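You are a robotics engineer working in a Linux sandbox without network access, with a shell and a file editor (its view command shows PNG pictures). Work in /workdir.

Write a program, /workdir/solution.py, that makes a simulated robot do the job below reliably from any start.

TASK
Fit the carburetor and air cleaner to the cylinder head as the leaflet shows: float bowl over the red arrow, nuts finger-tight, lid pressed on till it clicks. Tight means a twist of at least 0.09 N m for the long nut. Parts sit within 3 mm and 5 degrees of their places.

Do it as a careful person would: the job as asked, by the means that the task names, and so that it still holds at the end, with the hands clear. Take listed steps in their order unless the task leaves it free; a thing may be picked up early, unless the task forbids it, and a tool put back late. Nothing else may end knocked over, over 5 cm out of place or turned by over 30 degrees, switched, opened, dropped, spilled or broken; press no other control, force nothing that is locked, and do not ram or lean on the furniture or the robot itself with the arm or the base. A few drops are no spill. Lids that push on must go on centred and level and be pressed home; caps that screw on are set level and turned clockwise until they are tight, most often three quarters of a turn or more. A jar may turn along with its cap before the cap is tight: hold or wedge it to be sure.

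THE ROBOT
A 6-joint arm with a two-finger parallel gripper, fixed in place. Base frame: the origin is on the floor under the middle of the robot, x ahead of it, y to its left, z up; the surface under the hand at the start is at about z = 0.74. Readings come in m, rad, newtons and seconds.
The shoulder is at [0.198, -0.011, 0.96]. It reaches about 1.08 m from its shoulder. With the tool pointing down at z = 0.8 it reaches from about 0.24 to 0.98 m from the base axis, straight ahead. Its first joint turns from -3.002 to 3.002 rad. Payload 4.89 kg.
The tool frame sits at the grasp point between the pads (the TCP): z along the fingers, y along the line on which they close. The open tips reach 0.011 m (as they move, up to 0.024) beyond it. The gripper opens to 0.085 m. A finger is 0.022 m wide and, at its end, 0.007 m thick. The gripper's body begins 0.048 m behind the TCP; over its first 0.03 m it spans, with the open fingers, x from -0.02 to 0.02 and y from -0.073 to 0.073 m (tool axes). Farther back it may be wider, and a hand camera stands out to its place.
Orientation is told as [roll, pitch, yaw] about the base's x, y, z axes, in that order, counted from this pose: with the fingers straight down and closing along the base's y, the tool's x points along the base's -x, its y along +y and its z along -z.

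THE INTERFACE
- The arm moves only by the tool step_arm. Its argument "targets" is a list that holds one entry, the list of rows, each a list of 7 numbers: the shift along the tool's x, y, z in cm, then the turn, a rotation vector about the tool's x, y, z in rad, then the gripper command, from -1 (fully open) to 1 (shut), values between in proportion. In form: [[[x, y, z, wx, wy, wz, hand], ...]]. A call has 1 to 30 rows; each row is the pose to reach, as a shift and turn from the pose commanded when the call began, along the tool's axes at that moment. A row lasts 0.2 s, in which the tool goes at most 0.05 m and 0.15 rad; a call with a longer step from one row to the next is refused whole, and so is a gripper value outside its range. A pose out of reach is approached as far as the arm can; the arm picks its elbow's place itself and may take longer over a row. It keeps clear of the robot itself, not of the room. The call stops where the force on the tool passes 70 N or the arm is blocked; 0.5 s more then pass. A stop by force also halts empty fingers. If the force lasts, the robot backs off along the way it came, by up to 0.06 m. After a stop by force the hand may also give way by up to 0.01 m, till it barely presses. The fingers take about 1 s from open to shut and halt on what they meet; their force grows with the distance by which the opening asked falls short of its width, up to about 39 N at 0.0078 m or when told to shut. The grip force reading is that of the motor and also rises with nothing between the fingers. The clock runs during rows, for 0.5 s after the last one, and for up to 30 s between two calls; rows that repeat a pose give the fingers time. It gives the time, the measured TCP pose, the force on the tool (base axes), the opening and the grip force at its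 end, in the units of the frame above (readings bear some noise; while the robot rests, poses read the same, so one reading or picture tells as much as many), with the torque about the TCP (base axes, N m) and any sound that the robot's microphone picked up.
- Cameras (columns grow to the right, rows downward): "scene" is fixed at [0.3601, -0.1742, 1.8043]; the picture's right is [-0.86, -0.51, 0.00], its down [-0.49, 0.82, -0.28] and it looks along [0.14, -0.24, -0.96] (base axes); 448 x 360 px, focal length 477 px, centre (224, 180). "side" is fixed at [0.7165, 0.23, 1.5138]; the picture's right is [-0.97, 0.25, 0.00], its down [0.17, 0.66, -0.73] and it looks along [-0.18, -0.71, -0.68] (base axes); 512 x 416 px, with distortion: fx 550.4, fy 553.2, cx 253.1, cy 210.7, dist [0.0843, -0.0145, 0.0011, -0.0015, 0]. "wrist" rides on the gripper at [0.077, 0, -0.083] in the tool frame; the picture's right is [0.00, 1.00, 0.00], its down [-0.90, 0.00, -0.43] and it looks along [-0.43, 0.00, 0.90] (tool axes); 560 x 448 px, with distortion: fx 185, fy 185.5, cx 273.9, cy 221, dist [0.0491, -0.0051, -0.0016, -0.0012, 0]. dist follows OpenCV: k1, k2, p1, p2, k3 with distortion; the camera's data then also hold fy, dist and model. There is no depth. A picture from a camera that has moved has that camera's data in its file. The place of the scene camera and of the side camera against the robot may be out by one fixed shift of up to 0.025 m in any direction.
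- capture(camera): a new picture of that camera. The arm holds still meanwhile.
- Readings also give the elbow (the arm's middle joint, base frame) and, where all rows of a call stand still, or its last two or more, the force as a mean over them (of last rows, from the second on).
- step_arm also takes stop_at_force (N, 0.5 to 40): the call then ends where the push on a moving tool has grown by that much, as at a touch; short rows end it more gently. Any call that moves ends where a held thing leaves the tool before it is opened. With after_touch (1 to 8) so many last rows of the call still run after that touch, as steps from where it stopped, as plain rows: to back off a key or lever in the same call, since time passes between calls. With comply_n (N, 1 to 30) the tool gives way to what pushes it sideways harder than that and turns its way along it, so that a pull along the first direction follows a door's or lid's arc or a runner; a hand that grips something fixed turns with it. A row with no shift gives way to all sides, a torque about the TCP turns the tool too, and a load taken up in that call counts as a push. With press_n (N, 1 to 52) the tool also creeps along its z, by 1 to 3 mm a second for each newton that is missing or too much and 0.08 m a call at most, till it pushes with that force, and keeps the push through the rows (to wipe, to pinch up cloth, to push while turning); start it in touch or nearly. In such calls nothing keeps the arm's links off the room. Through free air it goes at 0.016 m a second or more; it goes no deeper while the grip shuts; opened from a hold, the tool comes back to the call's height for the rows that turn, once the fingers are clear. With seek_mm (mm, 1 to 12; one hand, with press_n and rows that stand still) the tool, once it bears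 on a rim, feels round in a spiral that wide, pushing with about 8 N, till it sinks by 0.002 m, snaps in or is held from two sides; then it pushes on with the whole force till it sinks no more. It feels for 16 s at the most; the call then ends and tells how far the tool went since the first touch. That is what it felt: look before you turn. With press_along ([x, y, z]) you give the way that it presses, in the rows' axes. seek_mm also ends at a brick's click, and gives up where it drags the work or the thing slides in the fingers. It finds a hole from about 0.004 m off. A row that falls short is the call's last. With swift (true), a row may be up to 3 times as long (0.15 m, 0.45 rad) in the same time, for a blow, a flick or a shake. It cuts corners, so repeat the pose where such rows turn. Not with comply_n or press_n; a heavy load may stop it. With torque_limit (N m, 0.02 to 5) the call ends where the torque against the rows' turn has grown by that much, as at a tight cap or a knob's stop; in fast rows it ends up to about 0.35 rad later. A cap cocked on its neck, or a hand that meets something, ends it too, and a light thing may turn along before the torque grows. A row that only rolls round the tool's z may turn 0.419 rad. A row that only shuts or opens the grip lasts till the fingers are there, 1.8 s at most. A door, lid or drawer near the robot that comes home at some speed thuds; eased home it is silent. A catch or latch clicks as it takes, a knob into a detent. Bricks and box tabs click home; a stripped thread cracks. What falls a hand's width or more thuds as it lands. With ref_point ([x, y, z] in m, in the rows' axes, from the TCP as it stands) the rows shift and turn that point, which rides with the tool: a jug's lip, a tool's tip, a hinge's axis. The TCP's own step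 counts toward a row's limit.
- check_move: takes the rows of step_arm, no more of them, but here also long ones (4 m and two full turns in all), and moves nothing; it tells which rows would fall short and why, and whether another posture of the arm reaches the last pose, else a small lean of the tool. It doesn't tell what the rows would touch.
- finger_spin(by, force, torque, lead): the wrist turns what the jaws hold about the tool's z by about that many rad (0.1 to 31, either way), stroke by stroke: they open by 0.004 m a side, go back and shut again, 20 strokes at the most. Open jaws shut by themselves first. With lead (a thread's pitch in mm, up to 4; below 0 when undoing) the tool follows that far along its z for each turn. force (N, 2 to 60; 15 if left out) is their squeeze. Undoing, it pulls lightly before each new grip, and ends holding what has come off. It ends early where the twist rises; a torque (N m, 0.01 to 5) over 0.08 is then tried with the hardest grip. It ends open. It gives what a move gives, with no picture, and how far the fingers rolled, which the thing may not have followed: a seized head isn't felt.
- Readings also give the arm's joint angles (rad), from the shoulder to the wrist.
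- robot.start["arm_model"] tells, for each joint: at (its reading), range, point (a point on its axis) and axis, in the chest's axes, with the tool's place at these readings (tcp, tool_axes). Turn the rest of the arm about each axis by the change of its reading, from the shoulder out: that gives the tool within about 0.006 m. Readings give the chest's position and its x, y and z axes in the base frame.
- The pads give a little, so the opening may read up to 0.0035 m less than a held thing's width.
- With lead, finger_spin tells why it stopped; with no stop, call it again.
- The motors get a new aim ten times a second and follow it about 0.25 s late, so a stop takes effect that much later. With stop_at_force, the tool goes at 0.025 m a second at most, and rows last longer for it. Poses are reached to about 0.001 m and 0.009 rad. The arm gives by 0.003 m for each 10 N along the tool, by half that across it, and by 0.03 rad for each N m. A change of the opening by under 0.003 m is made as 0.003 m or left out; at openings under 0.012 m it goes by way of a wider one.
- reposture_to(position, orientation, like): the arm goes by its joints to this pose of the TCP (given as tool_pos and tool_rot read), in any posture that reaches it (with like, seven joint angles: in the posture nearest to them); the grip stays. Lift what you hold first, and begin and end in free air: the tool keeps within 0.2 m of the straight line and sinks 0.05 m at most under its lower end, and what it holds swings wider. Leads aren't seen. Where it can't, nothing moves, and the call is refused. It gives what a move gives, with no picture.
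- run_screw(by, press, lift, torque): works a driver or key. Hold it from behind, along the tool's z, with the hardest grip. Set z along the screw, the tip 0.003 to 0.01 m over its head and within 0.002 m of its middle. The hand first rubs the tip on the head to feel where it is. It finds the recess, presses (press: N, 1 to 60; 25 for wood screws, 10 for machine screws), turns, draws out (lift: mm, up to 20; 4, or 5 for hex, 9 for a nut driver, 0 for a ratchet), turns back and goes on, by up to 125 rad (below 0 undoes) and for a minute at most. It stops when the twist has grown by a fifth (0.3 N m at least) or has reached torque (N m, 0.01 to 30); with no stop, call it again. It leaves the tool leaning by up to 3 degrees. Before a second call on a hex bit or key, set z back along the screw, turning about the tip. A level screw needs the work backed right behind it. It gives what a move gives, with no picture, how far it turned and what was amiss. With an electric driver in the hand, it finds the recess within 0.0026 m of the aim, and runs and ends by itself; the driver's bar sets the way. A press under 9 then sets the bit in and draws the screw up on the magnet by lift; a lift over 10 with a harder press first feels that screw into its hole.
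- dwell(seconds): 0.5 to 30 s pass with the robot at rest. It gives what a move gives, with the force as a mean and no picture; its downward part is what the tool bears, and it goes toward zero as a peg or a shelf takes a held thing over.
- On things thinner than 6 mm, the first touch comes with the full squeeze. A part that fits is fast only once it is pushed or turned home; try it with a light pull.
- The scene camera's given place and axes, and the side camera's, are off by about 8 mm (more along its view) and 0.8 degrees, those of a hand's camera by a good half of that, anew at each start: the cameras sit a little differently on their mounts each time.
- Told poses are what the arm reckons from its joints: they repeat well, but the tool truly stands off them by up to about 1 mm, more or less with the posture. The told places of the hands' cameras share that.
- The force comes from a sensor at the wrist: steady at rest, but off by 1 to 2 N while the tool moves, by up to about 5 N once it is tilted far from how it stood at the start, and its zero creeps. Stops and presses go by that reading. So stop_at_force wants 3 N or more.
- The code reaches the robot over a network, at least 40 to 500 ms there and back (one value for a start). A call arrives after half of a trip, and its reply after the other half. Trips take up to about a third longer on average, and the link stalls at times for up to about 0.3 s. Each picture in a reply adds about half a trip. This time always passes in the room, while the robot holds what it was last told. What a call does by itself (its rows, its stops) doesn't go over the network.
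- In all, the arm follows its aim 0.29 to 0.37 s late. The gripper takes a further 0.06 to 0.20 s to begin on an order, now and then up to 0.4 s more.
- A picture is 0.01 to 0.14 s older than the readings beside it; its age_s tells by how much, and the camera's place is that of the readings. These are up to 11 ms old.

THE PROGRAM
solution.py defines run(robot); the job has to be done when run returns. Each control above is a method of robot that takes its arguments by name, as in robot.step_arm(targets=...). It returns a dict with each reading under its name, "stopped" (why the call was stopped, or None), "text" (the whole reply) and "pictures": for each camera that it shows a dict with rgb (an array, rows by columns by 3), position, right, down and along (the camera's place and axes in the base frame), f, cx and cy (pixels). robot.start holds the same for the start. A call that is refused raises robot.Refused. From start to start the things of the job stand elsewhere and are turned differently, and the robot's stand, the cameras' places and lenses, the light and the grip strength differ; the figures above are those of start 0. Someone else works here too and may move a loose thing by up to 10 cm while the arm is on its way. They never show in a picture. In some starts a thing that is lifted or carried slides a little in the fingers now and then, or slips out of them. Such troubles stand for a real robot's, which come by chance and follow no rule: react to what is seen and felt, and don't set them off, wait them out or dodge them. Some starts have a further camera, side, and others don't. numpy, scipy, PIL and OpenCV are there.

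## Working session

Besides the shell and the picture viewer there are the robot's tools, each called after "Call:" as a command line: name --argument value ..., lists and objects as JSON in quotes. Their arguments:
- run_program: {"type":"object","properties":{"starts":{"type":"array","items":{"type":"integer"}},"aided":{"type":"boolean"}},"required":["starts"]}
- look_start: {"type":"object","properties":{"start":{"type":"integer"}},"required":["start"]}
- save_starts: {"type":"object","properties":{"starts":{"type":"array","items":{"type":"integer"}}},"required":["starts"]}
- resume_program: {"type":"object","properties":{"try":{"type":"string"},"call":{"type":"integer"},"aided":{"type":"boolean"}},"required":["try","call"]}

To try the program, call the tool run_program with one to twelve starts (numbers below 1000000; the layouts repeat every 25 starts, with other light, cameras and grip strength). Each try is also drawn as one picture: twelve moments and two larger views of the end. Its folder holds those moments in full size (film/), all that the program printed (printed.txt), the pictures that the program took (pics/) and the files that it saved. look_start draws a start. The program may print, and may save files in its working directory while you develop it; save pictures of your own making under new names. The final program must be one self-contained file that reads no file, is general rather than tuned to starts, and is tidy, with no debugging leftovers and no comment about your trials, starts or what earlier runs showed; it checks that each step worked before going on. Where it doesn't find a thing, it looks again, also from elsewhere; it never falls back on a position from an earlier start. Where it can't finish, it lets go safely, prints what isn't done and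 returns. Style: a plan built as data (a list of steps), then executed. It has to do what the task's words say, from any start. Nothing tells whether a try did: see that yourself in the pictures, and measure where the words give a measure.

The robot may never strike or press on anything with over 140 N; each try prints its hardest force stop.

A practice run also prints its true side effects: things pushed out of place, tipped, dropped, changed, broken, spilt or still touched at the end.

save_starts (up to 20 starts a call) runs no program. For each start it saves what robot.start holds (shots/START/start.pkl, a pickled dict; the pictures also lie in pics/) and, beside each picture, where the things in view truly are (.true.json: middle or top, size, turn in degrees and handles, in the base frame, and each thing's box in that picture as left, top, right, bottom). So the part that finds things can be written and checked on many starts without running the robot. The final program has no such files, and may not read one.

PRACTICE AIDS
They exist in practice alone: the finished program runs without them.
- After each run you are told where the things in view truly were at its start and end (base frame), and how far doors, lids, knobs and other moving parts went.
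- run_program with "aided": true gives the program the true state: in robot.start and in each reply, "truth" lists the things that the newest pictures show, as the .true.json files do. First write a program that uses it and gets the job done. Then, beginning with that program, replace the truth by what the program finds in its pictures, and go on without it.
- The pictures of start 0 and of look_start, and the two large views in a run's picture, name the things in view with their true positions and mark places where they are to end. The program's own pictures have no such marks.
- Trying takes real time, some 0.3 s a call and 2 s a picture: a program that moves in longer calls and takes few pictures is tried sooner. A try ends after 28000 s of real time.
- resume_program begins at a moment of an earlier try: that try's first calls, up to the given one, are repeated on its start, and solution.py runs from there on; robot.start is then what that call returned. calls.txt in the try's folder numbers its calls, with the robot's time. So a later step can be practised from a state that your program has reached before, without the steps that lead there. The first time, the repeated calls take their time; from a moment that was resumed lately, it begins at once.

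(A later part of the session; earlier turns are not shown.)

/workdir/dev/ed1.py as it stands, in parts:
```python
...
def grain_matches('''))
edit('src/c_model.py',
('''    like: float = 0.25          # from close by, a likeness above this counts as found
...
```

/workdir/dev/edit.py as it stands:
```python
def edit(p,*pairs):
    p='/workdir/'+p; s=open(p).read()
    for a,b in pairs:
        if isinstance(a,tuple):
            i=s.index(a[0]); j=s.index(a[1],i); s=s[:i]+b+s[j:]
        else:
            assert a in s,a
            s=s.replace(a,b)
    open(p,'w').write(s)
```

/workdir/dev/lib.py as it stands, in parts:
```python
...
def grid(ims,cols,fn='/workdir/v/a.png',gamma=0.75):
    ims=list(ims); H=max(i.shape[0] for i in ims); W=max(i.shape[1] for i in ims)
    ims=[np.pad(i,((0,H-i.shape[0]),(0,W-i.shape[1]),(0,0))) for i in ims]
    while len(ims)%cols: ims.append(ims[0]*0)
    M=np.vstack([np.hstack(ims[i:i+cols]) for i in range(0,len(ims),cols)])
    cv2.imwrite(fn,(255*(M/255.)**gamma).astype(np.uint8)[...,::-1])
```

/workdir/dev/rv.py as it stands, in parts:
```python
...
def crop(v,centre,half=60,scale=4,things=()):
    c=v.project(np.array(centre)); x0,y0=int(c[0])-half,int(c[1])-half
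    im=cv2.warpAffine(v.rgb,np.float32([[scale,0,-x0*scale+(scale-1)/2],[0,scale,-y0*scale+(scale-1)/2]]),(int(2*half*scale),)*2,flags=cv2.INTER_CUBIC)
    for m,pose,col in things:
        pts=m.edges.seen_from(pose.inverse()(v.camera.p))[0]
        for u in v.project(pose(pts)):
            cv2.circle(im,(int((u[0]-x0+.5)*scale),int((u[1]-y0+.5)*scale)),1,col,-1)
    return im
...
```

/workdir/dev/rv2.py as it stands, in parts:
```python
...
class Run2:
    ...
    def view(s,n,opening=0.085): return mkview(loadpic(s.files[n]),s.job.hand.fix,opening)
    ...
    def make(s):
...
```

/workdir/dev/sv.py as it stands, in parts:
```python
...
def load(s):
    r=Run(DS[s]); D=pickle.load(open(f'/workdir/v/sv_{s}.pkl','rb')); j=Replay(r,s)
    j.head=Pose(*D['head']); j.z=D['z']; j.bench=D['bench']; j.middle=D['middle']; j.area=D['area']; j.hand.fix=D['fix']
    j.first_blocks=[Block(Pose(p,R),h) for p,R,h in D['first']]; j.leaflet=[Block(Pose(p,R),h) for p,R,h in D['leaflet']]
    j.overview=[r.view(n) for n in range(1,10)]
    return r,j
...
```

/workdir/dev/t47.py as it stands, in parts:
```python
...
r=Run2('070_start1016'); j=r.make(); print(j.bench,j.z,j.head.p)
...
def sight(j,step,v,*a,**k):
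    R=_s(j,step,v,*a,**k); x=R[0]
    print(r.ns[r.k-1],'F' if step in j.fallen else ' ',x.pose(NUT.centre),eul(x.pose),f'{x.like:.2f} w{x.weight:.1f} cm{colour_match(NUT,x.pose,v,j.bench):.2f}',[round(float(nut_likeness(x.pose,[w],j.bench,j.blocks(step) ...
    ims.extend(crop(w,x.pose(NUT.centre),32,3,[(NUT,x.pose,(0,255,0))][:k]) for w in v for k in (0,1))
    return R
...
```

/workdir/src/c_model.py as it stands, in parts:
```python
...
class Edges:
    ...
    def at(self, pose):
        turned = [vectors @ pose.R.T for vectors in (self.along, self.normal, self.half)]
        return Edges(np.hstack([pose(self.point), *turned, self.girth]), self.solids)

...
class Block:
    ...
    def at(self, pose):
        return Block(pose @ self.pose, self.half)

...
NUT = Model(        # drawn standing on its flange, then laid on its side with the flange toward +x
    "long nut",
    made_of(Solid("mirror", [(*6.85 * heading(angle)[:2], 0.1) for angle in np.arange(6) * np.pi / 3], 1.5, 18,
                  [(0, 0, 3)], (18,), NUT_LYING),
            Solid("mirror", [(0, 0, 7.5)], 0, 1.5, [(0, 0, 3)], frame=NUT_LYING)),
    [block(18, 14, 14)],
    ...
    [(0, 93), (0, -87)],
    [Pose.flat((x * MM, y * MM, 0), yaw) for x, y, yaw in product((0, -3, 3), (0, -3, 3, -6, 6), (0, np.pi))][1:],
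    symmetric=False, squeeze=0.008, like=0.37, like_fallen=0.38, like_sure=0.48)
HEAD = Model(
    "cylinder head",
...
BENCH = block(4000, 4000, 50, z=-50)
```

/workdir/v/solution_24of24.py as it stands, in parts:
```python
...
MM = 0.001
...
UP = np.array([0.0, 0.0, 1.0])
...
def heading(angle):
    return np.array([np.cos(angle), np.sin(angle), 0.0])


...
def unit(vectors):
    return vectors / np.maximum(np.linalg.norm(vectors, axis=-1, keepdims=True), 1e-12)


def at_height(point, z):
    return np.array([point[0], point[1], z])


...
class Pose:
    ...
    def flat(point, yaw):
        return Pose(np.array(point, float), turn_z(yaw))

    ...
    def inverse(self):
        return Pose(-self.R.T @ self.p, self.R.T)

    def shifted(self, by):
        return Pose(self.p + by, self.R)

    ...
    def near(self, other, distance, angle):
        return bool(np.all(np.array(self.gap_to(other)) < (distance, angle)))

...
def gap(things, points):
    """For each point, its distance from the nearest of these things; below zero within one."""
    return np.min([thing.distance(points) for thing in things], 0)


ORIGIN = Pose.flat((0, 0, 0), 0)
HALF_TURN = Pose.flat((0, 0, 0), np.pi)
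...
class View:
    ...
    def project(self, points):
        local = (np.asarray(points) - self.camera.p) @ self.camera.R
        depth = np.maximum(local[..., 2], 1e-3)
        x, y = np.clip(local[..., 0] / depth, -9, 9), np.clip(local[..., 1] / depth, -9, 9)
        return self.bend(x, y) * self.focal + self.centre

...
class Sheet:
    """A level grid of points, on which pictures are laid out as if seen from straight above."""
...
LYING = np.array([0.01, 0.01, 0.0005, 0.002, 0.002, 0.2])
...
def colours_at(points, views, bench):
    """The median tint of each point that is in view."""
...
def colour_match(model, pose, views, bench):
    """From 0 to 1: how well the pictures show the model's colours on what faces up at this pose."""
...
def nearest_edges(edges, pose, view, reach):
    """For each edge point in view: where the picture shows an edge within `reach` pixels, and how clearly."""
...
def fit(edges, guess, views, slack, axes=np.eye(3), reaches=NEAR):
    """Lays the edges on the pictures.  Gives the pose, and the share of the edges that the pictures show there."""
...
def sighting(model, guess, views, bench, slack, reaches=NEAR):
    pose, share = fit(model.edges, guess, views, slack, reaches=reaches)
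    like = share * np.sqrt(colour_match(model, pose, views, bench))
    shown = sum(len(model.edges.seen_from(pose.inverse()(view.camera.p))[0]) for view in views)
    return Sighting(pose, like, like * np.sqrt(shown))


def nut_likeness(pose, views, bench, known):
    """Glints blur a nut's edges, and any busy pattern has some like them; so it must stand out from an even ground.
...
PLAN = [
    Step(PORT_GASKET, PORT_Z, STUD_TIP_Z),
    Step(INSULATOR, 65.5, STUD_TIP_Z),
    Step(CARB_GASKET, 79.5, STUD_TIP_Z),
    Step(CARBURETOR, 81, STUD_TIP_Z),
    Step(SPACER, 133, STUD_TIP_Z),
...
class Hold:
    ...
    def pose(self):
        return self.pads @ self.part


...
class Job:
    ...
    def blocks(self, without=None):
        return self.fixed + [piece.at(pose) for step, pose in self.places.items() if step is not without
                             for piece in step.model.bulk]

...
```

```bash
cd /workdir && sed -n 1560,1967p solution.py
```

```text
        return hold.pose

    # ---- choosing

    def seat(self, step, z=None):
        frame = Pose.flat(at_height(self.base.p, self.head.p[2]), self.base.yaw) if step.on_base else self.head
        return frame @ Pose.flat(MM * np.array([step.x, 0, z or step.seat]), 0)

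    def goals(self, step):
        """The poses in which the part is in its place."""
        if step.model is NUT:
            turns = [Pose.flat((0, 0, 0), yaw) for yaw in np.arange(24) * np.pi / 12]
            return [self.seat(step) @ turned @ NUT_LYING.inverse() for turned in turns]
        return [self.seat(step), self.seat(step) @ HALF_TURN][:1 + step.model.symmetric]

    def release_pose(self, step, goal, held):
        """As low as the hand can bring the part, before its fingers meet the stack or its palm the studs."""
        tool = goal @ held.inverse()
        stack = self.head.p[2] + MM * (FLOOR_Z if step.finish else step.seat)
        return tool.shifted(UP * max(0, stack + 0.0007 - lowest(finger_balls(self.hand.opening), tool),
                                     self.head.p[2] + MM * (STUD_TIP_Z - 30) - tool.p[2]))

    def room_to_set(self, step, goal, held, opening, blocks):
        tool = self.release_pose(step, goal, held)
        rise = (goal @ held.inverse()).p[2] + MM * (self.clear_height(step) - step.seat) - tool.p[2]
        return self.room(tool.shifted(UP * 0.002), opening, blocks, rise)

    def hidden_over(self, step, goal, held, blocks):
        """Whether something stands between the hand camera and the held part while that hovers over its goal."""
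        part = goal.shifted(UP * MM * (self.clear_height(step) - step.seat))
        sight_line = np.linspace((part @ held.inverse())(CAMERA_IN_TOOL), part(step.model.centre), 50)
        return gap(blocks, sight_line).min() < 0.004

    def best_goal(self, step, held, opening):
        """The cost and the pose of the best way to set on a part that is held like this, or None."""
        blocks, found = self.blocks(step), []
        for goal in self.goals(step):
            tool = self.release_pose(step, goal, held)
            if (lean_of(tool) < (1.3 if step.model is NUT else 0.56)
                    and self.room_to_set(step, goal, held, opening, blocks) > 0.001):
                cost = 0.4 * lean_of(tool) ** 2 + strain(tool) + 0.8 * self.hidden_over(step, goal, held, blocks)
                found.append((cost, goal))
        return min(found, key=lambda entry: entry[0], default=None)

    def clear_height(self, step):
        """In mm: the height at which the part's underside passes over all that is on the head."""
        tops = [self.places[other](other.model.points)[:, 2].max() for other in self.done]
        return max([STUD_TIP_Z] + [(top - self.head.p[2]) / MM for top in tops]) + 12

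    def choose(self, step, pose, options, must_fit=False):
        """The best of these grasps on the part at this pose: one that can set it on, else one that can move it."""
        blocks, best = self.blocks(step), (np.inf, None)
        for grasp in options:
            if grasp.cost > best[0]:
                break
            if must_fit and not grasp.fits:
                continue
            tool = pose @ grasp.tool
            room = self.room(tool, grasp.opening, blocks, HOVER, pose.R @ grasp.approach)
            if room > (0.012 if must_fit else 0.001):
                goal = grasp.fits and self.best_goal(step, grasp.tool.inverse(), grasp.opening)
                if goal or not must_fit:
                    cost = (grasp.cost + (goal[0] if goal else 2.0) + strain(tool) + 150 * max(0, 0.005 - room)
                            + sum(tool.near(other, 0.003, 0.05) for other in self.tried))
                    best = min(best, (cost, replace(grasp, fits=bool(goal), cost=cost)), key=lambda entry: entry[0])
        return best[1]

    def grasp_for(self, step, pose):
        """The best grasp on the step's part at this pose, or None."""
        floor = self.z + 0.0006
        for far in (False, True) if pose.tilt < 0.08 else ():
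            grasp = self.choose(step, pose, grasps(step.model, floor - pose.p[2], far))
            if grasp:
                return grasp
        return self.choose(step, pose, rescues(step.model, pose, floor + 0.0006))

    def bare_places(self, step, near, margin):
        """Points of the bench with room for the step's part, the nearest first."""
        sheet = Sheet(self.middle, 0.5, 0.5, 0.02)
        points = sheet.point(sheet.cells, self.z).reshape(-1, 3)
        size = np.linalg.norm(step.model.points[:, :2], axis=1).max() + margin
        radii = np.linalg.norm((points - SHOULDER)[:, :2], axis=1)
        points = points[(radii > 0.4) & (radii < 0.84) & (self.area.distance(points) < 0.06)
                        & (gap([self.foreign, *self.blocks(step)], points) > size)]
        return points[np.argsort(np.linalg.norm(points - near, axis=1))]

    def free_place(self, step, held):
        """A pose in which the held part can be set down, and from which it can be taken well."""
        model, here, blocks, opening = step.model, self.hand.pose @ held, self.blocks(step), self.hold.grasp.opening
        stands = [stand @ end for stand in self.stands.values() for end in (ORIGIN, HALF_TURN)
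                  if model.rest and gap(blocks, stand(UP * 0.001)) > 0.001]
        rooms = [self.room(stand.shifted(UP * 0.003) @ held.inverse(), opening, blocks) for stand in stands]
        if max(rooms, default=0) > 0:
            return stands[np.argmax(rooms)]
        options, turns = grasps(model, 0.0006, False), sorted(np.arange(-6, 6) * np.pi / 6, key=abs)
        for margin, dearest in ((0.02, 0.95 if model is NUT else 0.15), (0.005, np.inf), (-0.02, np.inf)):
            points = self.bare_places(step, here.p, margin)
            for stance, point, turned in product(list(stances(model, held, self.hold.grasp.width))[:3], points, turns):
                level = Pose.flat(point, here.yaw + turned)
                if (gap(blocks, level(model.points)).min() > 0.01
                        and self.room(level @ stance @ held.inverse(), opening, blocks) > 0.004):
                    grasp = self.choose(step, level, options, must_fit=True)
                    if grasp and grasp.cost < dearest:
                        return level @ stance
        raise Trouble("there is no free place to set it down")

    def way_out(self, step, top, opening):
        """A tool pose on the top of the step's part, and a motion along the bench that brings both into the open."""
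        model, pose, blocks = step.model, self.places[step], self.blocks(step)
        points, options = pose(model.points) + UP * 0.004, grasps(model, 0.0006, False)
        tools = [tool for tool in fingertips_on(top + UP * 0.003, opening) if self.room(tool, opening, blocks) > 0.001]

        def gaps(motion):
            return np.array([piece.distance(motion(points)).min() for piece in blocks])

        least = np.minimum(gaps(ORIGIN), 0.005) - 0.002
        goals = [point for point in self.bare_places(step, top, 0.025) if 0.025 < np.hypot(*(point - top)[:2]) < 0.2]
        for point, turned in product(goals, (0, 0.8, -0.8, 1.5)):
            motions = [Pose.flat(top + share * at_height(point - top, 0), share * turned) @ Pose.flat(-top, 0)
                       for share in np.linspace(0.1, 1, 10)]
            if all((gaps(motion) > least).all() for motion in motions):
                if self.choose(step, Pose.flat(point, pose.yaw + turned), options):
                    for tool in tools:
                        if all(reachable(motion @ tool) and clearance(motion @ tool, opening, blocks, self.z) > 0.001
                               for motion in motions):
                            return tool, motions[-1]
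        raise Lost("it cannot be reached")

    # ---- handling

    def still_there(self, step, distance, angle):
        """Looks at the part from where the hand is, and tells whether it lies as it was noted."""
        before = self.places[step]
        seen = sighting(step.model, before, [self.hand.look()], self.bench, LYING if before.tilt < 0.08 else TUMBLED)
        if seen.like > LIKE:
            self.places[step] = seen.pose
        return seen.like > LIKE / 2 and seen.pose.near(before, distance, angle)

    def drag(self, step):
        """Draws a part that cannot be gripped where it lies into the open, with the fingertips on its top."""
        hand, model, pose = self.hand, step.model, self.places[step]
        opening, top = 0.004 if model is NUT else 0.02, at_height(pose(model.centre), pose(model.corners)[:, 2].max())
        tool, motion = self.way_out(step, top, opening)
        self.travel(tool.shifted(UP * 0.015), opening)
        self.fallen.add(step)
        self.tried.clear()
        if not hand.move(tool, 0.003, touch=4):
            hand.creep(tool.shifted(UP * (self.z - top[2] - 0.005)))
        hand.follow([hand.aim.shifted(-UP * 0.002)] * 3)
        hand.move(motion @ hand.aim, 0.005, touch=15)
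        self.places[step] = motion @ pose
        hand.rise(HOVER)

    def take(self, step, grasp):
        hand, model = self.hand, step.model
        approach = self.places[step].R @ grasp.approach
        self.travel((self.places[step] @ grasp.tool).shifted(approach * HOVER), grasp.opening)
        if not self.still_there(step, 0.006, 0.15):
            raise Trouble("it is no longer where it was seen")
        tool = self.places[step] @ grasp.tool
        self.tried.append(tool)
        touched = hand.move(tool.shifted(approach * 0.006), 0.004, touch=5) or hand.creep(tool)
        if (touched and not hand.pose.near(tool, 0.0025, 0.05)) or not self.still_there(step, 0.003, 0.1):
            hand.move(tool.shifted(approach * HOVER), 0.012)
            raise Trouble("it is no longer where it was seen")
        if grasp.skims:
            hand.creep(tool.shifted(-UP * 0.005))
            hand.follow([hand.aim.shifted(-UP * 0.002)] * 3)
        hand.grip(grasp.width - model.squeeze)
        if not hand.gripping:
            hand.grip(grasp.opening)
            raise Trouble("the fingers missed it")
        self.tried.clear()
        if step in self.stands and step not in self.fallen:
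            self.stands[step] = self.places[step]
        view, pads = hand.look(), Pose.flat(UP * (tip_reach(hand.opening) - 0.004), 0)
        edges = model.edges.narrowed(hand.opening / grasp.width) if model.soft else model.edges
        gripped = fit(edges, self.places[step], [view], GRIPPED)[0]
        held = grasp.tool.inverse().shifted(hand.pose.inverse()(gripped(grasp.tool.p)) * [1, 0, 1])
        outline = traced(edges, hand.pose @ held, view, hand.pose @ pads)
        self.hold, hand.carrying = Hold(step, grasp, pads, pads.inverse() @ held, outline), True
        self.lift(HOVER)
        if grasp.fits:
            self.measure_hold()

    def lift(self, least):
        """Raises the held part; from the head, till it is clear of the studs."""
        step = self.hold.step
        points = (self.head.inverse() @ self.hand.pose @ self.hold.pose)(step.model.points)
        on_head = np.hypot(*points[:, :2].T).min() < 0.035
        self.hand.rise(max(least, on_head * (MM * self.clear_height(step) - points[:, 2].min())))

    def let_go(self):
        hand, hold = self.hand, self.hold
        self.places[hold.step] = hand.pose @ hold.pose
        self.hold, hand.carrying = None, False
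        hand.grip(hold.grasp.width + 0.011)

    def set_down(self, step):
        """Puts the held part on a free place of the bench, as upright as the hand can."""
        hand, hold = self.hand, self.hold
        place = self.free_place(step, hold.pose)
        tool = place @ hold.pose.inverse()
        self.travel(tool.shifted(UP * HOVER))
        if not hand.move(tool.shifted(UP * 0.005), 0.003, touch=4):
            hand.creep(tool.shifted(-UP * 0.001), touch=3)
        self.let_go()
        if place.tilt > 0.01:
            self.fallen.add(step)
            self.places[step] = Pose.flat(at_height(place(step.model.centre), self.z), place.yaw)
            hand.move(hand.aim.shifted(0.01 * UP - 0.025 * tool.R[:, 2]), 0.008)
        hand.rise(HOVER)

    def set_on(self, step):
        """Brings the held part over its place, feels it onto its guides, lowers it and lets go."""
        hand = self.hand
        choice = self.best_goal(step, self.hold.pose, self.hold.grasp.opening)
        if choice is None:
            raise Trouble("it sits badly in the fingers")
        goal, clear = choice[1], self.clear_height(step)
        self.travel(self.tool_at(step, goal, clear))
        goal = self.feel_past(step, goal, step.entry, clear, FEELING)
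        if step.seat < SHOULDER_Z - 6:
            goal = self.feel_past(step, goal, SHOULDER_Z, SHOULDER_Z + 6, 0.7 * FEELING)
        self.lower(step, goal)
        self.let_go()
        hand.rise(max(0.03, self.head.p[2] + MM * (clear + 30) - hand.pose.p[2]))

    def tool_at(self, step, goal, z):
        """The tool's pose that has the held part over its goal, with the underside at height z (mm)."""
        return goal.shifted(UP * MM * (z - step.seat)) @ self.hold.pose.inverse()

    def feel_past(self, step, goal, z, retreat, offsets):
        """Feels the held part down past an edge at height z (mm).  Gives the goal, as far aside as that took."""
        hand = self.hand
        for attempt, aside in enumerate(offsets @ self.head.R.T):
            shifted = goal.shifted(aside)
            if attempt:
                hand.move(Pose(at_height(hand.aim.p, self.tool_at(step, goal, retreat).p[2]), hand.aim.R), 0.005)
            if attempt or z == step.entry:
                held = self.measure_hold()
                if self.room_to_set(step, goal, held, self.hold.grasp.opening, self.blocks(step)) < -0.002:
                    raise Trouble("it sits badly in the fingers")
            above = self.tool_at(step, shifted, min(z + 7, retreat - 2))
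            hand.move(above.shifted(UP * max(0, hand.aim.p[2] - above.p[2])), touch=8)
            touched = hand.move(above, 0.002, touch=4) or hand.creep(self.tool_at(step, shifted, z - 5))
            if not touched or hand.pose.p[2] < self.tool_at(step, goal, step.seat + 1.5).p[2]:
                return shifted
        raise Trouble("it does not go on")

    def lower(self, step, goal):
        """Slides the held part down its guides, and eases it sideways where it catches."""
        hand = self.hand
        for aside in 0.7 * FEELING @ self.head.R.T:
            end = self.release_pose(step, goal.shifted(aside), self.hold.pose)
            height = hand.aim.p[2] - end.p[2]
            hand.move(end.shifted(UP * height), 0.002, touch=8)
            if height < 0.006 or not hand.move(end.shifted(UP * 0.004), 0.002, touch=5):
                hand.creep(end)
            unfelt = step.on_base or step.model.soft        # such a part may tip or slide without a push that is felt
            held = self.measure_hold() if unfelt else self.hold.pose
            if hand.pose.p[2] < self.release_pose(step, goal, held).p[2] + 0.002:
                return
            hand.rise(0.003)

    def on_stack(self, step):
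        """Whether the step's part was last seen, or let go, over its place."""
        if step not in self.places:
            return False
        offset = self.places[step](step.model.centre) - self.seat(step).p
        return np.hypot(*offset[:2]) < 0.03 and offset[2] > -0.02

    def seated(self, step, z):
        """Looks whether the part is in its place with its underside at height z (mm), and notes its pose."""
        model, released = step.model, self.places[step]
        expected = min(self.goals(step), key=lambda goal: goal.gap_to(released)[1]).shifted(UP * MM * (z - step.seat))
        self.places[step] = expected
        offsets, upright = (NUT_MISFITS, NUT_LYING) if model is NUT else (MISFITS, ORIGIN)
        offsets = offsets + [expected.inverse() @ released] + list(() if model is NUT else model.alikes)
        top, found = at_height(expected.p, expected(model.points)[:, 2].max()), None
        for swings in ((-0.9, 0.9), (1.5, 0, -1.5)):
            views = [self.view(top, 0.15, swing, 0.4) for swing in swings]
            pose, share = best_fit(model.edges.above(step.foot), expected, offsets, views, STACKED, 0.06)
            if share * np.sqrt(colour_match(model, pose, views, self.bench)) < (NUT.like if model is NUT else LIKE):
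                continue
            self.places[step] = found = pose
            error = (expected @ upright).inverse() @ pose @ upright
            straight = error.tilt < 0.15 if model is NUT else error.tilt < 0.05 and abs(error.yaw) < 0.07
            if straight and np.hypot(*error.p[:2]) < 0.002 and abs(error.p[2]) < 0.0026:
                if model is NUT:
                    self.base = fit(BASE.edges, self.base or self.seat(BASE_STEP), views, LEVEL)[0]
                return True
        self.places[step] = found or Pose.flat(at_height(expected.p, self.z), 0)
        self.fallen.add(step)
        return False

    def tighten(self, step):
        hand = self.hand
        nut = self.places[step] @ NUT_LYING
        ahead = bearing(nut.p - SHOULDER)
        across_flats = tool_axes(ahead + wrap(nut.yaw - ahead, np.pi / 3))
        tool = Pose(self.seat(step)(UP * (0.007 + tip_reach(0.012))), across_flats)
        self.travel(tool.shifted(UP * 0.025), 0.024)
        hand.move(tool.shifted(UP * 0.008), 0.004, touch=5)
        hand.creep(tool)
        for _ in range(6):
            hand.order("finger_spin", by=31, torque=NUT_TORQUE, lead=1.0)
            hand.asked = hand.opening
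            if "twist" in hand.reply["text"]:
                break
        else:
            raise Trouble("it does not get tight")
        hand.grip(0.024)
        hand.rise(0.035)

    def press(self, step):
        hand = self.hand
        top = self.places[step](UP * step.model.points[:, 2].max())
        tool = Pose(top + UP * tip_reach(0.03), tool_axes(self.head.yaw + np.pi / 2))
        self.travel(tool.shifted(UP * 0.02), 0.03)
        hand.move(tool.shifted(-UP * 0.008), 0.001, touch=4)
        for force in (20, 35, 50, 52):
            hand.follow([hand.aim] * 10, press_n=force)
            if "heard" in hand.reply["text"]:
                break
        else:
            hand.rise(0.04)
            raise Trouble("it does not click")
        hand.rise(0.04)

    def recover(self, step, trouble):
        """Gets the hand empty and clear after a trouble."""
        print(f"{step.model.name}: {trouble}")
        hand = self.hand
        for _ in range(3):
            with suppress(Trouble):
                if self.hold:
                    self.fallen.add(step)
                    hand.grip(hand.asked)
                if self.hold and hand.gripping:
                    self.lift(0.015)
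                    self.set_down(step)
        with suppress(Trouble):
            if self.hold and hand.gripping:
                hand.move(Pose(at_height(hand.aim.p, self.z), hand.aim.R), 0.002, touch=4)
        if self.hold:
            self.let_go()
            if not self.on_stack(step):
                self.places[step] = Pose.flat(at_height(self.places[step](step.model.centre), self.z), 0)
        for straighten in (0.0, 0.4):
            with suppress(Trouble):
                hand.rise(0.03, straighten)
                break

    def finish(self, step):
        """Tightens or presses a part that is set on.  Tells whether it then is home."""
        for _ in range(3):
            try:
                getattr(self, step.finish)(step)
                if self.seated(step, FLOOR_Z):
                    return True
            except Trouble as trouble:
                self.recover(step, trouble)
            if not self.on_stack(step):
                return False
        raise Lost("it does not go home")

    def advance(self, step):
        """Takes the step's part and sets it on; or, where that cannot be done at once, brings it to a better place."""
        if not self.on_stack(step):
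            self.find(step)
        grasp = self.grasp_for(step, self.places[step])
        if grasp is None or len(self.tried) > 2:
            self.drag(step)
        else:
            self.take(step, grasp)
            (self.set_on if grasp.fits else self.set_down)(step)

    def carry_out(self, step):
        """Works on a step till its part is seen in its place."""
        losses = 0
        for _ in range(TRIES):
            try:
                if not (self.on_stack(step) and self.seated(step, step.seat)):
                    self.advance(step)
                elif not step.finish or self.finish(step):
                    return
            except FAULTS as trouble:
                self.recover(step, trouble)
                losses += isinstance(trouble, Lost)
            if losses > 1:
                break
        raise Trouble(f"the {step.model.name} could not be fitted")

    def run(self):
        self.survey()
        for step in PLAN:
            self.carry_out(step)
            self.done.append(step)
            print(f"{step.model.name}: fitted")


def run(robot):
    job = Job(robot)
    try:
        job.run()
    except FAULTS as trouble:
        print(f"Stopped: {trouble}.  Not done: {', '.join(step.model.name for step in PLAN if step not in job.done)}.")
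```

```bash
cd /workdir && export OMP_NUM_THREADS=1 OPENBLAS_NUM_THREADS=1 && cat dev/rv.py | head -40 && cat > dev/t50.py <<'EOF'
exec(open('/workdir/dev/rv2.py').read())
from multiprocessing import Pool
R=pickle.load(open('/workdir/v/nuts3.pkl','rb'))
SM=np.array([0.0005,0.0005,0.0005,0.01,0.01,0.02])
def one(i):
    e=R[i]; r=Run2(e['run']); j=r.make(); V=[r.view(n) for n in e['ns']]; p=e['pose']
    if i in (8,34): p=p@HALF_TURN
    st=PLAN[6]
    for s in PLAN[6:8]: j.places.pop(s,None)
    sup=[BENCH.at(ORIGIN.shifted(UP*j.z)),*j.blocks(st)]
    out={0:[],1:[]}
    for a in [ORIGIN]+NUT.alikes:
        s=sighting(NUT,p@a,V,j.bench,LYING)
        flip=int(s.pose.R[:,0]@p.R[:,0]<0)
        if any(s.pose.near(o['pose'],0.0002,0.01) for o in out[flip]): continue
        per=[fit(NUT.edges,s.pose,[v],SM,reaches=(2,1.5,1.5))[1] for v in V]
        out[flip].append(dict(pose=s.pose,w=s.weight,like=nut_likeness(s.pose,V,j.bench,sup),per=np.mean(per)))
    return out
if __name__=='__main__':
    I=[i for i in range(len(R)) if i not in (42,46,48)]
    with Pool(2) as p: O=p.map(one,I,1)
    pickle.dump(dict(zip(I,O)),open('/workdir/v/flip.pkl','wb'))
    for i,o in zip(I,O):
        print(i,R[i]['run'][-4:],' '.join(f"{k}:{max(x[k] for x in o[0]):.2f}/{max(x[k] for x in o[1]):.2f}" for k in ('w','like','per')))
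    for k in ('w','like','per'):
        m=np.array([max(x[k] for x in o[0])/max(x[k] for x in o[1]) for o in O]); print(k,np.sort(m)[:10].round(2),np.median(m).round(2))
EOF
time python3 dev/t50.py
```

```text
# helpers to look at a debug run
exec(open('/workdir/dev/lib.py').read())
class Run:
    def __init__(s,d):
        if not os.path.isdir(str(d)): d=glob.glob(f'/workdir/runs/{int(d):03d}_*')[0]
        s.d=d; s.D=pickle.load(open(d+'/dbg.pkl','rb')); s.files=sorted(glob.glob(d+'/pics/*_wrist.png'),key=lambda f:int(os.path.basename(f).split('_')[0]))
        s.files=s.files[len(s.files)-len(s.D['pics']):]
        s.fix,s.z,s.bench=s.D['fix'],s.D['z'],s.D['bench']; s.head=s.D['head'] and Pose(*s.D['head'])
    def view(s,n):
        p,R,o=s.D['pics'][n-1][:3]; pic=loadpic(s.files[n-1])
        if s.d.split('/')[-1]<'019':
            p0,R0=s.D['pics'][28][:2]; t=View(pic).told@(Pose(p0,R0).inverse()@View(loadpic(s.files[28])).told).inverse(); p,R=t.p,t.R
        return View(pic,s.fix,Pose(p,R),o)
def crop(v,centre,half=60,scale=4,things=()):
    c=v.project(np.array(centre)); x0,y0=int(c[0])-half,int(c[1])-half
    im=cv2.warpAffine(v.rgb,np.float32([[scale,0,-x0*scale+(scale-1)/2],[0,scale,-y0*scale+(scale-1)/2]]),(int(2*half*scale),)*2,flags=cv2.INTER_CUBIC)
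    for m,pose,col in things:
        pts=m.edges.seen_from(pose.inverse()(v.camera.p))[0]
        for u in v.project(pose(pts)):
            cv2.circle(im,(int((u[0]-x0+.5)*scale),int((u[1]-y0+.5)*scale)),1,col,-1)
    return im
def P(p,rv): return Pose(np.array(p)*MM,turn(rv))
class FakeRobot:
    def __init__(s,start): s.start=start
class Replay:
    """runs Job.survey on the stored pictures of a run"""
    def __new__(c,r,start=0):
        j=Job(FakeRobot(pickle.load(open(f'/workdir/shots/{start%25}/start.pkl','rb')))); n=[0]
        def look():
            n[0]+=1; v=r.view(n[0]); v.correct(j.hand.fix); j.hand.pose=v.tool; return v
        j.hand.look=look; j.travel=lambda *a,**k:None; j.n=n
        return j
0 t512 w:15.00/13.62 like:0.73/0.64 per:0.73/0.63
1 t512 w:12.58/10.57 like:0.57/0.53 per:0.19/0.16
2 t512 w:13.11/11.64 like:0.61/0.53 per:0.66/0.57
3 t512 w:11.20/9.38 like:0.58/0.49 per:0.63/0.49
4 t513 w:16.37/12.33 like:0.61/0.48 per:0.78/0.61
5 t513 w:11.38/9.54 like:0.57/0.50 per:0.57/0.48
6 t513 w:16.42/14.65 like:0.58/0.52 per:0.50/0.45
7 t514 w:11.95/9.34 like:0.54/0.45 per:0.60/0.47
8 t514 w:7.77/8.96 like:0.48/0.49 per:0.52/0.44
9 t515 w:13.21/11.15 like:0.53/0.49 per:0.66/0.60
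10 t515 w:14.96/12.00 like:0.66/0.58 per:0.71/0.56
11 t515 w:14.37/11.23 like:0.69/0.61 per:0.66/0.52
12 t516 w:8.79/7.14 like:0.41/0.38 per:0.51/0.41
13 t516 w:11.58/9.89 like:0.51/0.45 per:0.57/0.47
14 t517 w:13.76/9.85 like:0.69/0.57 per:0.69/0.48
15 t517 w:12.85/9.66 like:0.68/0.52 per:0.41/0.32
16 t517 w:14.89/12.33 like:0.56/0.49 per:0.69/0.58
17 t518 w:14.94/10.37 like:0.61/0.50 per:0.71/0.53
18 t518 w:15.72/11.20 like:0.77/0.62 per:0.73/0.57
19 t519 w:12.34/9.84 like:0.70/0.53 per:0.66/0.47
20 t519 w:14.30/10.25 like:0.64/0.54 per:0.75/0.55
21 t520 w:13.11/9.68 like:0.67/0.55 per:0.71/0.53
22 t520 w:13.89/9.48 like:0.71/0.58 per:0.69/0.50
23 t520 w:13.18/11.18 like:0.61/0.52 per:0.61/0.49
24 t521 w:14.87/11.20 like:0.72/0.59 per:0.69/0.53
25 t521 w:16.87/12.41 like:0.71/0.61 per:0.78/0.58
26 t522 w:13.82/11.77 like:0.73/0.63 per:0.67/0.56
27 t522 w:15.46/11.63 like:0.72/0.56 per:0.74/0.55
28 t523 w:11.44/9.32 like:0.65/0.53 per:0.59/0.45
29 t523 w:11.19/8.28 like:0.57/0.45 per:0.52/0.40
30 1013 w:11.49/9.46 like:0.52/0.44 per:0.62/0.49
31 1013 w:10.45/7.83 like:0.60/0.52 per:0.57/0.43
32 1014 w:12.24/9.83 like:0.58/0.52 per:0.67/0.50
33 1014 w:10.68/8.00 like:0.68/0.52 per:0.62/0.44
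34 1015 w:9.02/10.31 like:0.45/0.49 per:0.55/0.54
35 1015 w:14.22/10.91 like:0.71/0.61 per:0.67/0.55
36 1015 w:12.49/10.49 like:0.70/0.54 per:0.63/0.50
37 1016 w:11.50/9.45 like:0.45/0.38 per:0.65/0.52
38 1016 w:14.67/11.51 like:0.60/0.52 per:0.72/0.56
39 1016 w:14.47/10.71 like:0.34/0.29 per:0.70/0.53
40 1016 w:14.49/11.37 like:0.40/0.30 per:0.74/0.54
41 1016 w:14.21/11.03 like:0.36/0.32 per:0.75/0.56
43 1016 w:14.99/11.06 like:0.39/0.30 per:0.76/0.56
44 1016 w:15.12/10.95 like:0.40/0.34 per:0.75/0.53
45 1016 w:14.03/10.86 like:0.38/0.31 per:0.78/0.55
47 1016 w:15.09/11.47 like:0.36/0.30 per:0.74/0.58
49 1017 w:11.44/10.57 like:0.62/0.55 per:0.55/0.51
50 1017 w:8.09/7.18 like:0.47/0.40 per:0.44/0.39
51 1017 w:13.68/12.34 like:0.52/0.48 per:0.62/0.56
52 1018 w:11.49/9.91 like:0.59/0.53 per:0.65/0.50
53 1018 w:12.14/9.90 like:0.66/0.47 per:0.39/0.32
54 1018 w:13.12/10.29 like:0.68/0.56 per:0.64/0.54
55 1019 w:12.02/8.99 like:0.61/0.53 per:0.57/0.45
56 1019 w:14.61/11.15 like:0.68/0.53 per:0.65/0.51
57 1020 w:16.00/9.91 like:0.80/0.63 per:0.74/0.51
58 1020 w:13.15/10.43 like:0.70/0.62 per:0.66/0.51
59 1020 w:15.74/9.88 like:0.76/0.47 per:0.50/0.30
60 1020 w:16.31/11.88 like:0.82/0.67 per:0.79/0.56
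61 1021 w:13.13/10.74 like:0.68/0.60 per:0.64/0.52
62 1021 w:14.76/11.30 like:0.64/0.53 per:0.71/0.53
63 1022 w:15.13/11.34 like:0.55/0.43 per:0.70/0.52
64 1022 w:15.76/11.58 like:0.61/0.50 per:0.72/0.55
65 1023 w:10.19/8.85 like:0.64/0.60 per:0.51/0.44
66 1023 w:7.65/6.63 like:0.64/0.51 per:0.55/0.43
67 1024 w:14.40/10.89 like:0.66/0.53 per:0.70/0.51
68 1024 w:12.80/10.94 like:0.68/0.59 per:0.57/0.50
69 1024 w:14.88/10.98 like:0.60/0.48 per:0.69/0.52
w [0.87 0.88 1.08 1.1  1.11 1.12 1.13 1.13 1.15 1.15] 1.28
like [0.93 0.98 1.06 1.07 1.08 1.09 1.09 1.1  1.11 1.12] 1.18
per [1.01 1.09 1.09 1.1  1.11 1.12 1.13 1.15 1.15 1.16] 1.29
real	0m58.789s
user	1m54.512s
sys	0m0.594s
```

```bash
cd /workdir && export OMP_NUM_THREADS=1 OPENBLAS_NUM_THREADS=1 && cat > dev/t51.py <<'EOF'
exec(open('/workdir/dev/rv2.py').read())
R=pickle.load(open('/workdir/v/nuts3.pkl','rb')); F=pickle.load(open('/workdir/v/flip.pkl','rb')); ims=[]
for i in (8,34,38,39):
    e=R[i]; r=Run2(e['run']); j=r.make(); V=[r.view(n) for n in e['ns']]
    b=[max(F[i][f],key=lambda x:x['w'])['pose'] for f in (0,1)]
    print(i,e['run'],e['ns'],[ (p.p.round(4),round(np.degrees(p.yaw))) for p in b])
    for v in V:
        v.rgb=np.clip(v.rgb*(110/np.median(crop(v,b[0](NUT.centre),26,4))),0,255).astype(np.uint8)
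    for v in V: ims.append(crop(v,b[0](NUT.centre),26,4))
    for v in V: ims.append(crop(v,b[0](NUT.centre),26,4,[(NUT,b[0],(0,255,0)),(NUT,b[1],(255,0,0))]))
grid(ims,6,gamma=.8)
EOF
python3 dev/t51.py; cat runs/070_start1016/printed.txt runs/070_start1015/printed.txt
```

```text
8 065_start514 [437, 442, 446] [(array([ 0.7834, -0.0362,  0.7395]), 74), (array([ 0.7824, -0.0388,  0.7399]), -110)]
34 070_start1015 [362, 367, 372] [(array([ 0.3591, -0.7723,  0.7395]), 15), (array([ 0.3564, -0.773 ,  0.7393]), -166)]
38 070_start1016 [443, 448, 452] [(array([0.67  , 0.2795, 0.7399]), -135), (array([0.67  , 0.2795, 0.7399]), 45)]
39 070_start1016 [523, 528, 531] [(array([0.4381, 0.3891, 0.7393]), -79), (array([0.4375, 0.3918, 0.7394]), 101)]
port gasket: fitted
insulator block: fitted
carburetor gasket: fitted
carburetor: fitted
spacer plate: fitted
air cleaner base: it is no longer where it was seen
air cleaner base: fitted
long nut: fitted
long nut: it cannot be reached
long nut: fitted
pleated filter: fitted
foam pad: fitted
air cleaner lid: fitted
port gasket: fitted
insulator block: fitted
carburetor gasket: fitted
carburetor: fitted
spacer plate: fitted
air cleaner base: fitted
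long nut: fitted
long nut: fitted
pleated filter: fitted
foam pad: fitted
air cleaner lid: fitted
```

View /workdir/v/a.png

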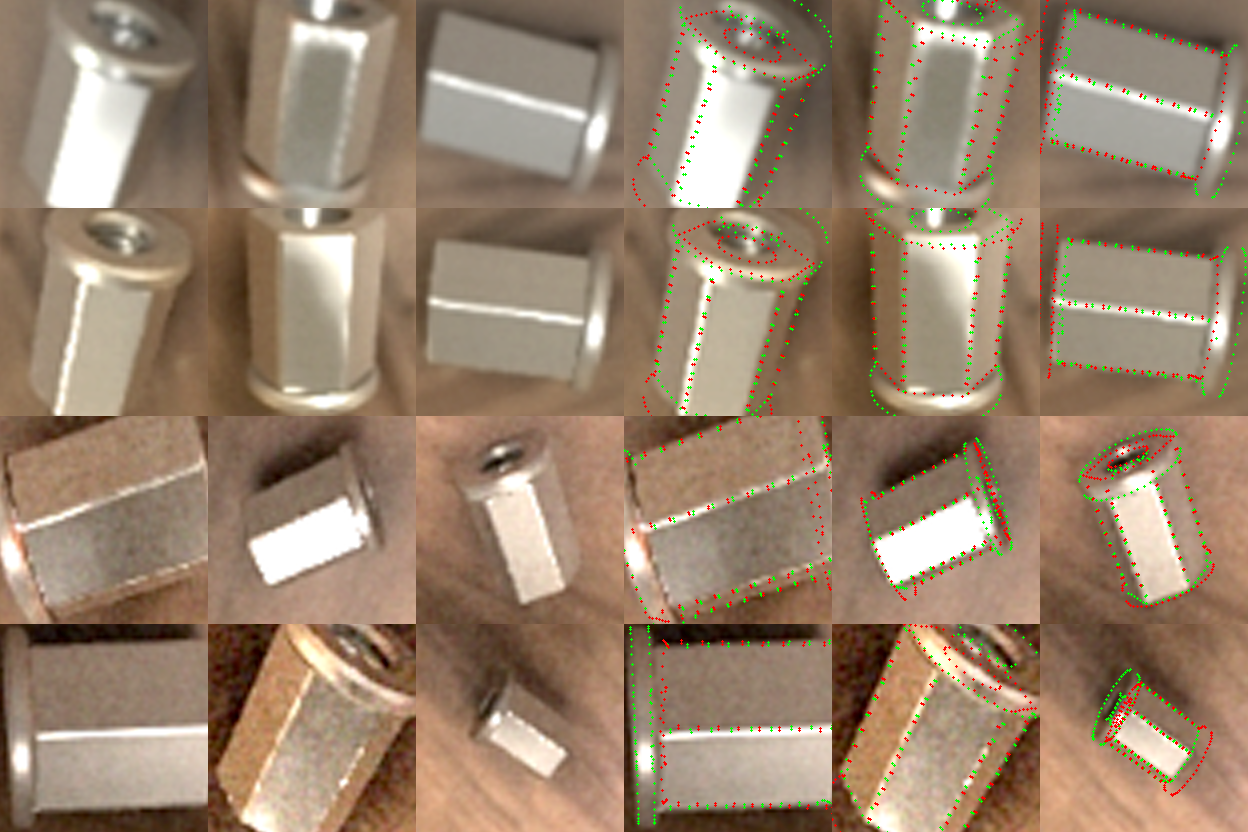

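```bash
cd /workdir && export OMP_NUM_THREADS=1 OPENBLAS_NUM_THREADS=1 && cat dev/lib.py | head -20 && cp -r src src_v9 && python3 - <<'EOF'
exec(open('/workdir/dev/edit.py').read())
edit('src/c_model.py',("""    [Pose.flat((x * MM, y * MM, 0), yaw) for x, y, yaw in product((0, -3, 3), (0, -3, 3, -6, 6), (0, np.pi))][1:],
""","""    [Pose.flat((x * MM, y * MM, 0), yaw) for x, y, yaw in product((0, -3, 3), (0, -3, 3, -6, 6), (0, np.pi))][1:]
    + [Pose.flat(X * x * MM, yaw) for x, yaw in product((-1, 1, -2, 2), (0, np.pi))],
"""))
EOF
cat > dev/t52.py <<'EOF'
# the nut finder on stored triples, from several sheet centres; reference: v/nuts3.pkl
exec(open('/workdir/dev/rv2.py').read())
from multiprocessing import Pool
R=pickle.load(open('/workdir/v/nuts3.pkl','rb'))
def one(i):
    e=R[i]; r=Run2(e['run']); j=r.make(); V=[r.view(n) for n in e['ns']]; p=e['pose']
    if i in (8,34): p=p@HALF_TURN
    st=PLAN[6]
    for s in PLAN[6:8]: j.places.pop(s,None)
    out=[]; rng=np.random.default_rng(i)
    for k in range(3):
        S=j.sight(st,V,Sheet(e['mid']+(k>0)*rng.uniform(-.002,.002,3),.09,.09,.001))[0]
        out.append((S.like,S.weight,S.pose.R[:,0]@p.R[:,0]<0,np.linalg.norm(S.pose.p-p.p)))
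    return out
if __name__=='__main__':
    with Pool(2) as p: O=p.map(one,range(len(R)),1)
    for i,o in enumerate(O):
        o=np.array(o,float)
        if o[:,2].any() or o[:,3].max()>.0005 or o[:,0].min()<.46 or abs(o[:,1]-R[i]['w']).max()>.6 or i in (42,46,48):
            print(i,R[i]['run'][-4:],f"was {R[i]['like']:.2f} {R[i]['w']:.1f}",'like',o[:,0].round(2),'w',o[:,1].round(1),'flip',o[:,2],'mm',(o[:,3]*1000).round(1))
EOF
time python3 dev/t52.py
```

```text
import glob,json,pickle,sys,time,os
src=''.join(open(f).read() for f in sorted(glob.glob('/workdir/src/*.py')))
exec(compile(src,'all','exec'))
np.set_printoptions(precision=4,suppress=True,linewidth=200)
def truth(s):
    T={}
    for c in ['scene','wrist','side']:
        for t in json.load(open(f'/workdir/shots/{s%25}/pics/000_{c}.true.json'))['things']:
            T[(t['name'],tuple(t['centre']))]=t
    return list(T.values())
def loadpic(fn):
    p=json.load(open(fn[:-4]+'.json')); p['rgb']=cv2.imread(fn)[...,::-1].copy(); return p
_d=pickle.load(open('/workdir/shots/0/start.pkl','rb'))
_M=View(_d['pictures']['wrist']).told
_m=_d['arm_model']
MOUNT=Pose(np.array(_d['tool_pos']),DOWN_AXES).inverse()@_M
def mkview(p,fix=np.zeros(6),opening=0.085):
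    t=View(p).told@MOUNT.inverse()
    return View(p,fix,t,opening)
def loadrun(d,cam='wrist'): return [loadpic(f) for f in sorted(glob.glob(d+f'/pics/*_{cam}.png'))]
Still running in the background as job /tmp/bash_jobs.1000/003048c15d9a (pid 5114).
```

```bash
tail -n +21 /tmp/bash_jobs.1000/003048c15d9a/stdout; cat /tmp/bash_jobs.1000/003048c15d9a/stderr
```

```text
1 t512 was 0.56 12.4 like [0.62 0.59 0.61] w [12.8 12.7 12.8] flip [0. 0. 0.] mm [1.6 1.6 1.5]
8 t514 was 0.49 9.1 like [0.6  0.65 0.63] w [10.1 10.5 10.2] flip [0. 0. 0.] mm [2.  2.  1.9]
9 t515 was 0.52 13.3 like [0.55 0.54 0.54] w [14. 14. 14.] flip [0. 0. 0.] mm [0.8 0.9 0.9]
12 t516 was 0.41 8.7 like [0.41 0.41 0.4 ] w [8.7 8.8 8.8] flip [0. 0. 0.] mm [0.  0.  0.1]
34 1015 was 0.49 10.4 like [0.59 0.6  0.59] w [13.1 13.4 13.2] flip [0. 0. 0.] mm [1.9 1.9 1.9]
36 1015 was 0.71 12.9 like [0.68 0.68 0.67] w [13.4 13.5 13.1] flip [0. 0. 0.] mm [0.3 0.4 0.4]
37 1016 was 0.46 11.9 like [0.46 0.45 0.44] w [11.9 12.  12. ] flip [0. 0. 0.] mm [0.  0.  0.2]
39 1016 was 0.34 14.6 like [0.34 0.35 0.35] w [14.6 14.6 14.7] flip [0. 0. 0.] mm [0.  0.1 0.1]
40 1016 was 0.40 14.9 like [0.4  0.4  0.41] w [14.9 14.9 14.9] flip [0. 0. 0.] mm [0. 0. 0.]
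41 1016 was 0.36 14.3 like [0.36 0.36 0.37] w [14.3 14.3 14.3] flip [0. 0. 0.] mm [0.  0.  0.1]
42 1016 was 0.24 4.1 like [0.32 0.24 0.24] w [4.1 4.4 4.1] flip [0. 0. 0.] mm [1.3 0.3 0. ]
43 1016 was 0.39 15.2 like [0.39 0.39 0.39] w [15.2 15.2 15.2] flip [0. 0. 0.] mm [0. 0. 0.]
44 1016 was 0.40 15.2 like [0.4  0.39 0.39] w [15.2 15.2 15.2] flip [0. 0. 0.] mm [0. 0. 0.]
45 1016 was 0.37 14.1 like [0.37 0.38 0.4 ] w [14.1 14.1 14.3] flip [0. 0. 0.] mm [0.  0.  0.2]
46 1016 was 0.18 7.8 like [0.18 0.18 0.19] w [7.8 7.3 8.1] flip [0. 1. 0.] mm [0.  0.8 0.2]
47 1016 was 0.36 15.1 like [0.36 0.36 0.36] w [15.1 15.2 15.2] flip [0. 0. 0.] mm [0. 0. 0.]
48 1016 was 0.27 5.8 like [0.26 0.22 0.26] w [6.1 6.1 5.9] flip [0. 0. 1.] mm [ 0.2 29.4  0.2]
49 1017 was 0.62 11.6 like [0.61 0.61 0.6 ] w [12.3 12.2 12.4] flip [0. 0. 0.] mm [0.6 0.6 0.6]
50 1017 was 0.46 8.2 like [0.46 0.46 0.47] w [8.2 8.2 8.1] flip [0. 0. 0.] mm [0.  0.2 0.1]
53 1018 was 0.57 11.6 like [0.57 0.6  0.61] w [11.6 10.7 13.4] flip [0. 0. 0.] mm [0.  0.3 1.1]
63 1022 was 0.55 15.3 like [0.68 0.66 0.55] w [12.6 12.9 15.4] flip [0. 0. 0.] mm [64.2 64.2  0.1]
65 1023 was 0.64 10.4 like [0.64 0.56 0.64] w [10.4  9.7 10.3] flip [0. 0. 0.] mm [0.  1.4 0. ]
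66 1023 was 0.63 8.1 like [0.58 0.6  0.64] w [7.9 7.8 8.5] flip [0. 0. 0.] mm [0.6 0.2 0.3]

real	12m6.137s
user	23m41.076s
sys	0m0.920s
```

```bash
cd /workdir && export OMP_NUM_THREADS=1 OPENBLAS_NUM_THREADS=1 && cat dev/t47.py; cat > dev/t53.py <<'EOF'
exec(open('/workdir/dev/rv2.py').read())
R=pickle.load(open('/workdir/v/nuts3.pkl','rb')); ims=[]
def parts(pose,views,bench,known):
    ground = at_height(pose(NUT.centre), pose(NUT.corners)[:, 2].min())
    around = ground + [radius * heading(angle) for radius, angle in product((0.019, 0.023), np.arange(36) * np.pi / 18)]
    o=[]
    for view in views:
        points, pixels, across, clarity = nearest_edges(NUT.edges, pose, view, 2.5)
        sight_lines = around + unit(view.camera.p - around) * np.arange(0.005, 0.08, 0.006)[:, None, None]
        colours = colours_at(around[gap(known, sight_lines).min(0) > 0.0015], [view], bench)
        if len(points) > 4 and len(colours) > 9:
            blur = max(0.8, 0.7 * MM * view.focal[0] / view.camera.inverse()(pose.p)[2])
            sh=np.mean(clarity * (np.abs(np.sum((view.project(pose(points)) - pixels) * across, 1)) < blur))
            ev=np.abs(colours - np.median(colours, 0)) < (0.35, 0.06, 0.06)
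            o.append(f"sh {sh:.2f} ev {ev.all(1).mean():.2f} {ev.mean(0).round(2)} b {np.median(colours[:,0]):.1f}")
    return ' | '.join(o)+f" col {colour_match(NUT, pose, views, bench):.2f}"
for i in (12,37,39,40,41,43,47,50,42,46,48):
    e=R[i]; r=Run2(e['run']); j=r.make(); V=[r.view(n) for n in e['ns']]; p=e['pose']; st=PLAN[6]
    for s in PLAN[6:8]: j.places.pop(s,None)
    print(i,parts(p,V,j.bench,[BENCH.at(ORIGIN.shifted(UP*j.z)),*j.blocks(st)]))
    if i in (12,37,39,46):
        for v in V: ims.append(crop(v,p(NUT.centre),100,1))
grid(ims,6,gamma=.8)
EOF
python3 dev/t53.py
```

```text
exec(open('/workdir/dev/rv2.py').read())
r=Run2('070_start1016'); j=r.make(); print(j.bench,j.z,j.head.p)
j.places[PLAN[6]]=j.goals(PLAN[6])[0]; st=PLAN[7]
def eul(p): return np.degrees(Rotation.from_matrix(p.R).as_euler('xyz')).round()
_s=Job.sight; ims=[]
def sight(j,step,v,*a,**k):
    R=_s(j,step,v,*a,**k); x=R[0]
    print(r.ns[r.k-1],'F' if step in j.fallen else ' ',x.pose(NUT.centre),eul(x.pose),f'{x.like:.2f} w{x.weight:.1f} cm{colour_match(NUT,x.pose,v,j.bench):.2f}',[round(float(nut_likeness(x.pose,[w],j.bench,j.blocks(step))),2) for w in v],flush=True)
    ims.extend(crop(w,x.pose(NUT.centre),32,3,[(NUT,x.pose,(0,255,0))][:k]) for w in v for k in (0,1))
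    return R
Job.sight=sight
r.feed(443); j.find(st)
j.places[st]=Pose.flat((.462,.385,j.z),0); r.feed(523); j.find(st)
grid(ims[:48],6,gamma=.55)
12 sh 0.44 ev 0.89 [0.99 0.97 0.93] b -0.3 | sh 0.57 ev 0.62 [0.94 0.88 0.75] b -0.6 | sh 0.71 ev 0.81 [0.97 0.99 0.85] b -0.1 col 0.85
37 sh 0.75 ev 0.81 [0.97 0.88 0.96] b -0.3 | sh 0.75 ev 0.56 [0.89 0.79 0.72] b -0.7 | sh 0.74 ev 0.75 [0.99 0.88 0.85] b -0.0 col 0.77
39 sh 0.91 ev 0.29 [0.35 0.78 0.53] b -0.5 | sh 0.86 ev 0.36 [0.86 0.81 0.51] b -1.1 | sh 0.56 ev 0.68 [0.78 0.96 0.82] b -0.1 col 0.97
40 sh 0.90 ev 0.33 [0.46 0.9  0.51] b -0.6 | sh 0.86 ev 0.57 [0.86 0.79 0.67] b -1.0 | sh 0.79 ev 0.57 [0.69 0.94 0.79] b -0.4 col 0.94
41 sh 0.89 ev 0.26 [0.46 0.82 0.54] b -0.7 | sh 0.85 ev 0.57 [0.88 0.88 0.68] b -1.0 | sh 0.77 ev 0.53 [0.69 0.99 0.82] b -0.4 col 0.92
43 sh 0.89 ev 0.26 [0.47 0.88 0.5 ] b -0.6 | sh 0.82 ev 0.53 [0.89 0.85 0.6 ] b -1.0 | sh 0.79 ev 0.65 [0.71 0.99 0.89] b -0.3 col 0.96
47 sh 0.89 ev 0.25 [0.44 0.93 0.4 ] b -0.6 | sh 0.87 ev 0.53 [0.89 0.76 0.68] b -1.0 | sh 0.76 ev 0.56 [0.68 0.99 0.86] b -0.3 col 0.93
50 sh 0.52 ev 0.90 [0.92 0.96 0.94] b -0.4 | sh 0.41 ev 0.76 [0.79 0.93 0.81] b -0.6 | sh 0.66 ev 1.00 [1. 1. 1.] b -0.2 col 0.97
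42 sh 0.27 ev 1.00 [1. 1. 1.] b -0.2 | sh 0.34 ev 0.89 [0.89 1.   0.98] b -0.2 col 0.77
46 sh 0.41 ev 0.54 [0.61 0.86 0.74] b -0.4 col 0.98
48 sh 0.41 ev 0.69 [0.85 0.9  0.85] b -0.4 | sh 0.37 ev 0.88 [0.95 0.91 1.  ] b 0.2 | sh 0.35 ev 0.70 [0.76 0.94 1.  ] b -0.1 col 0.88
```

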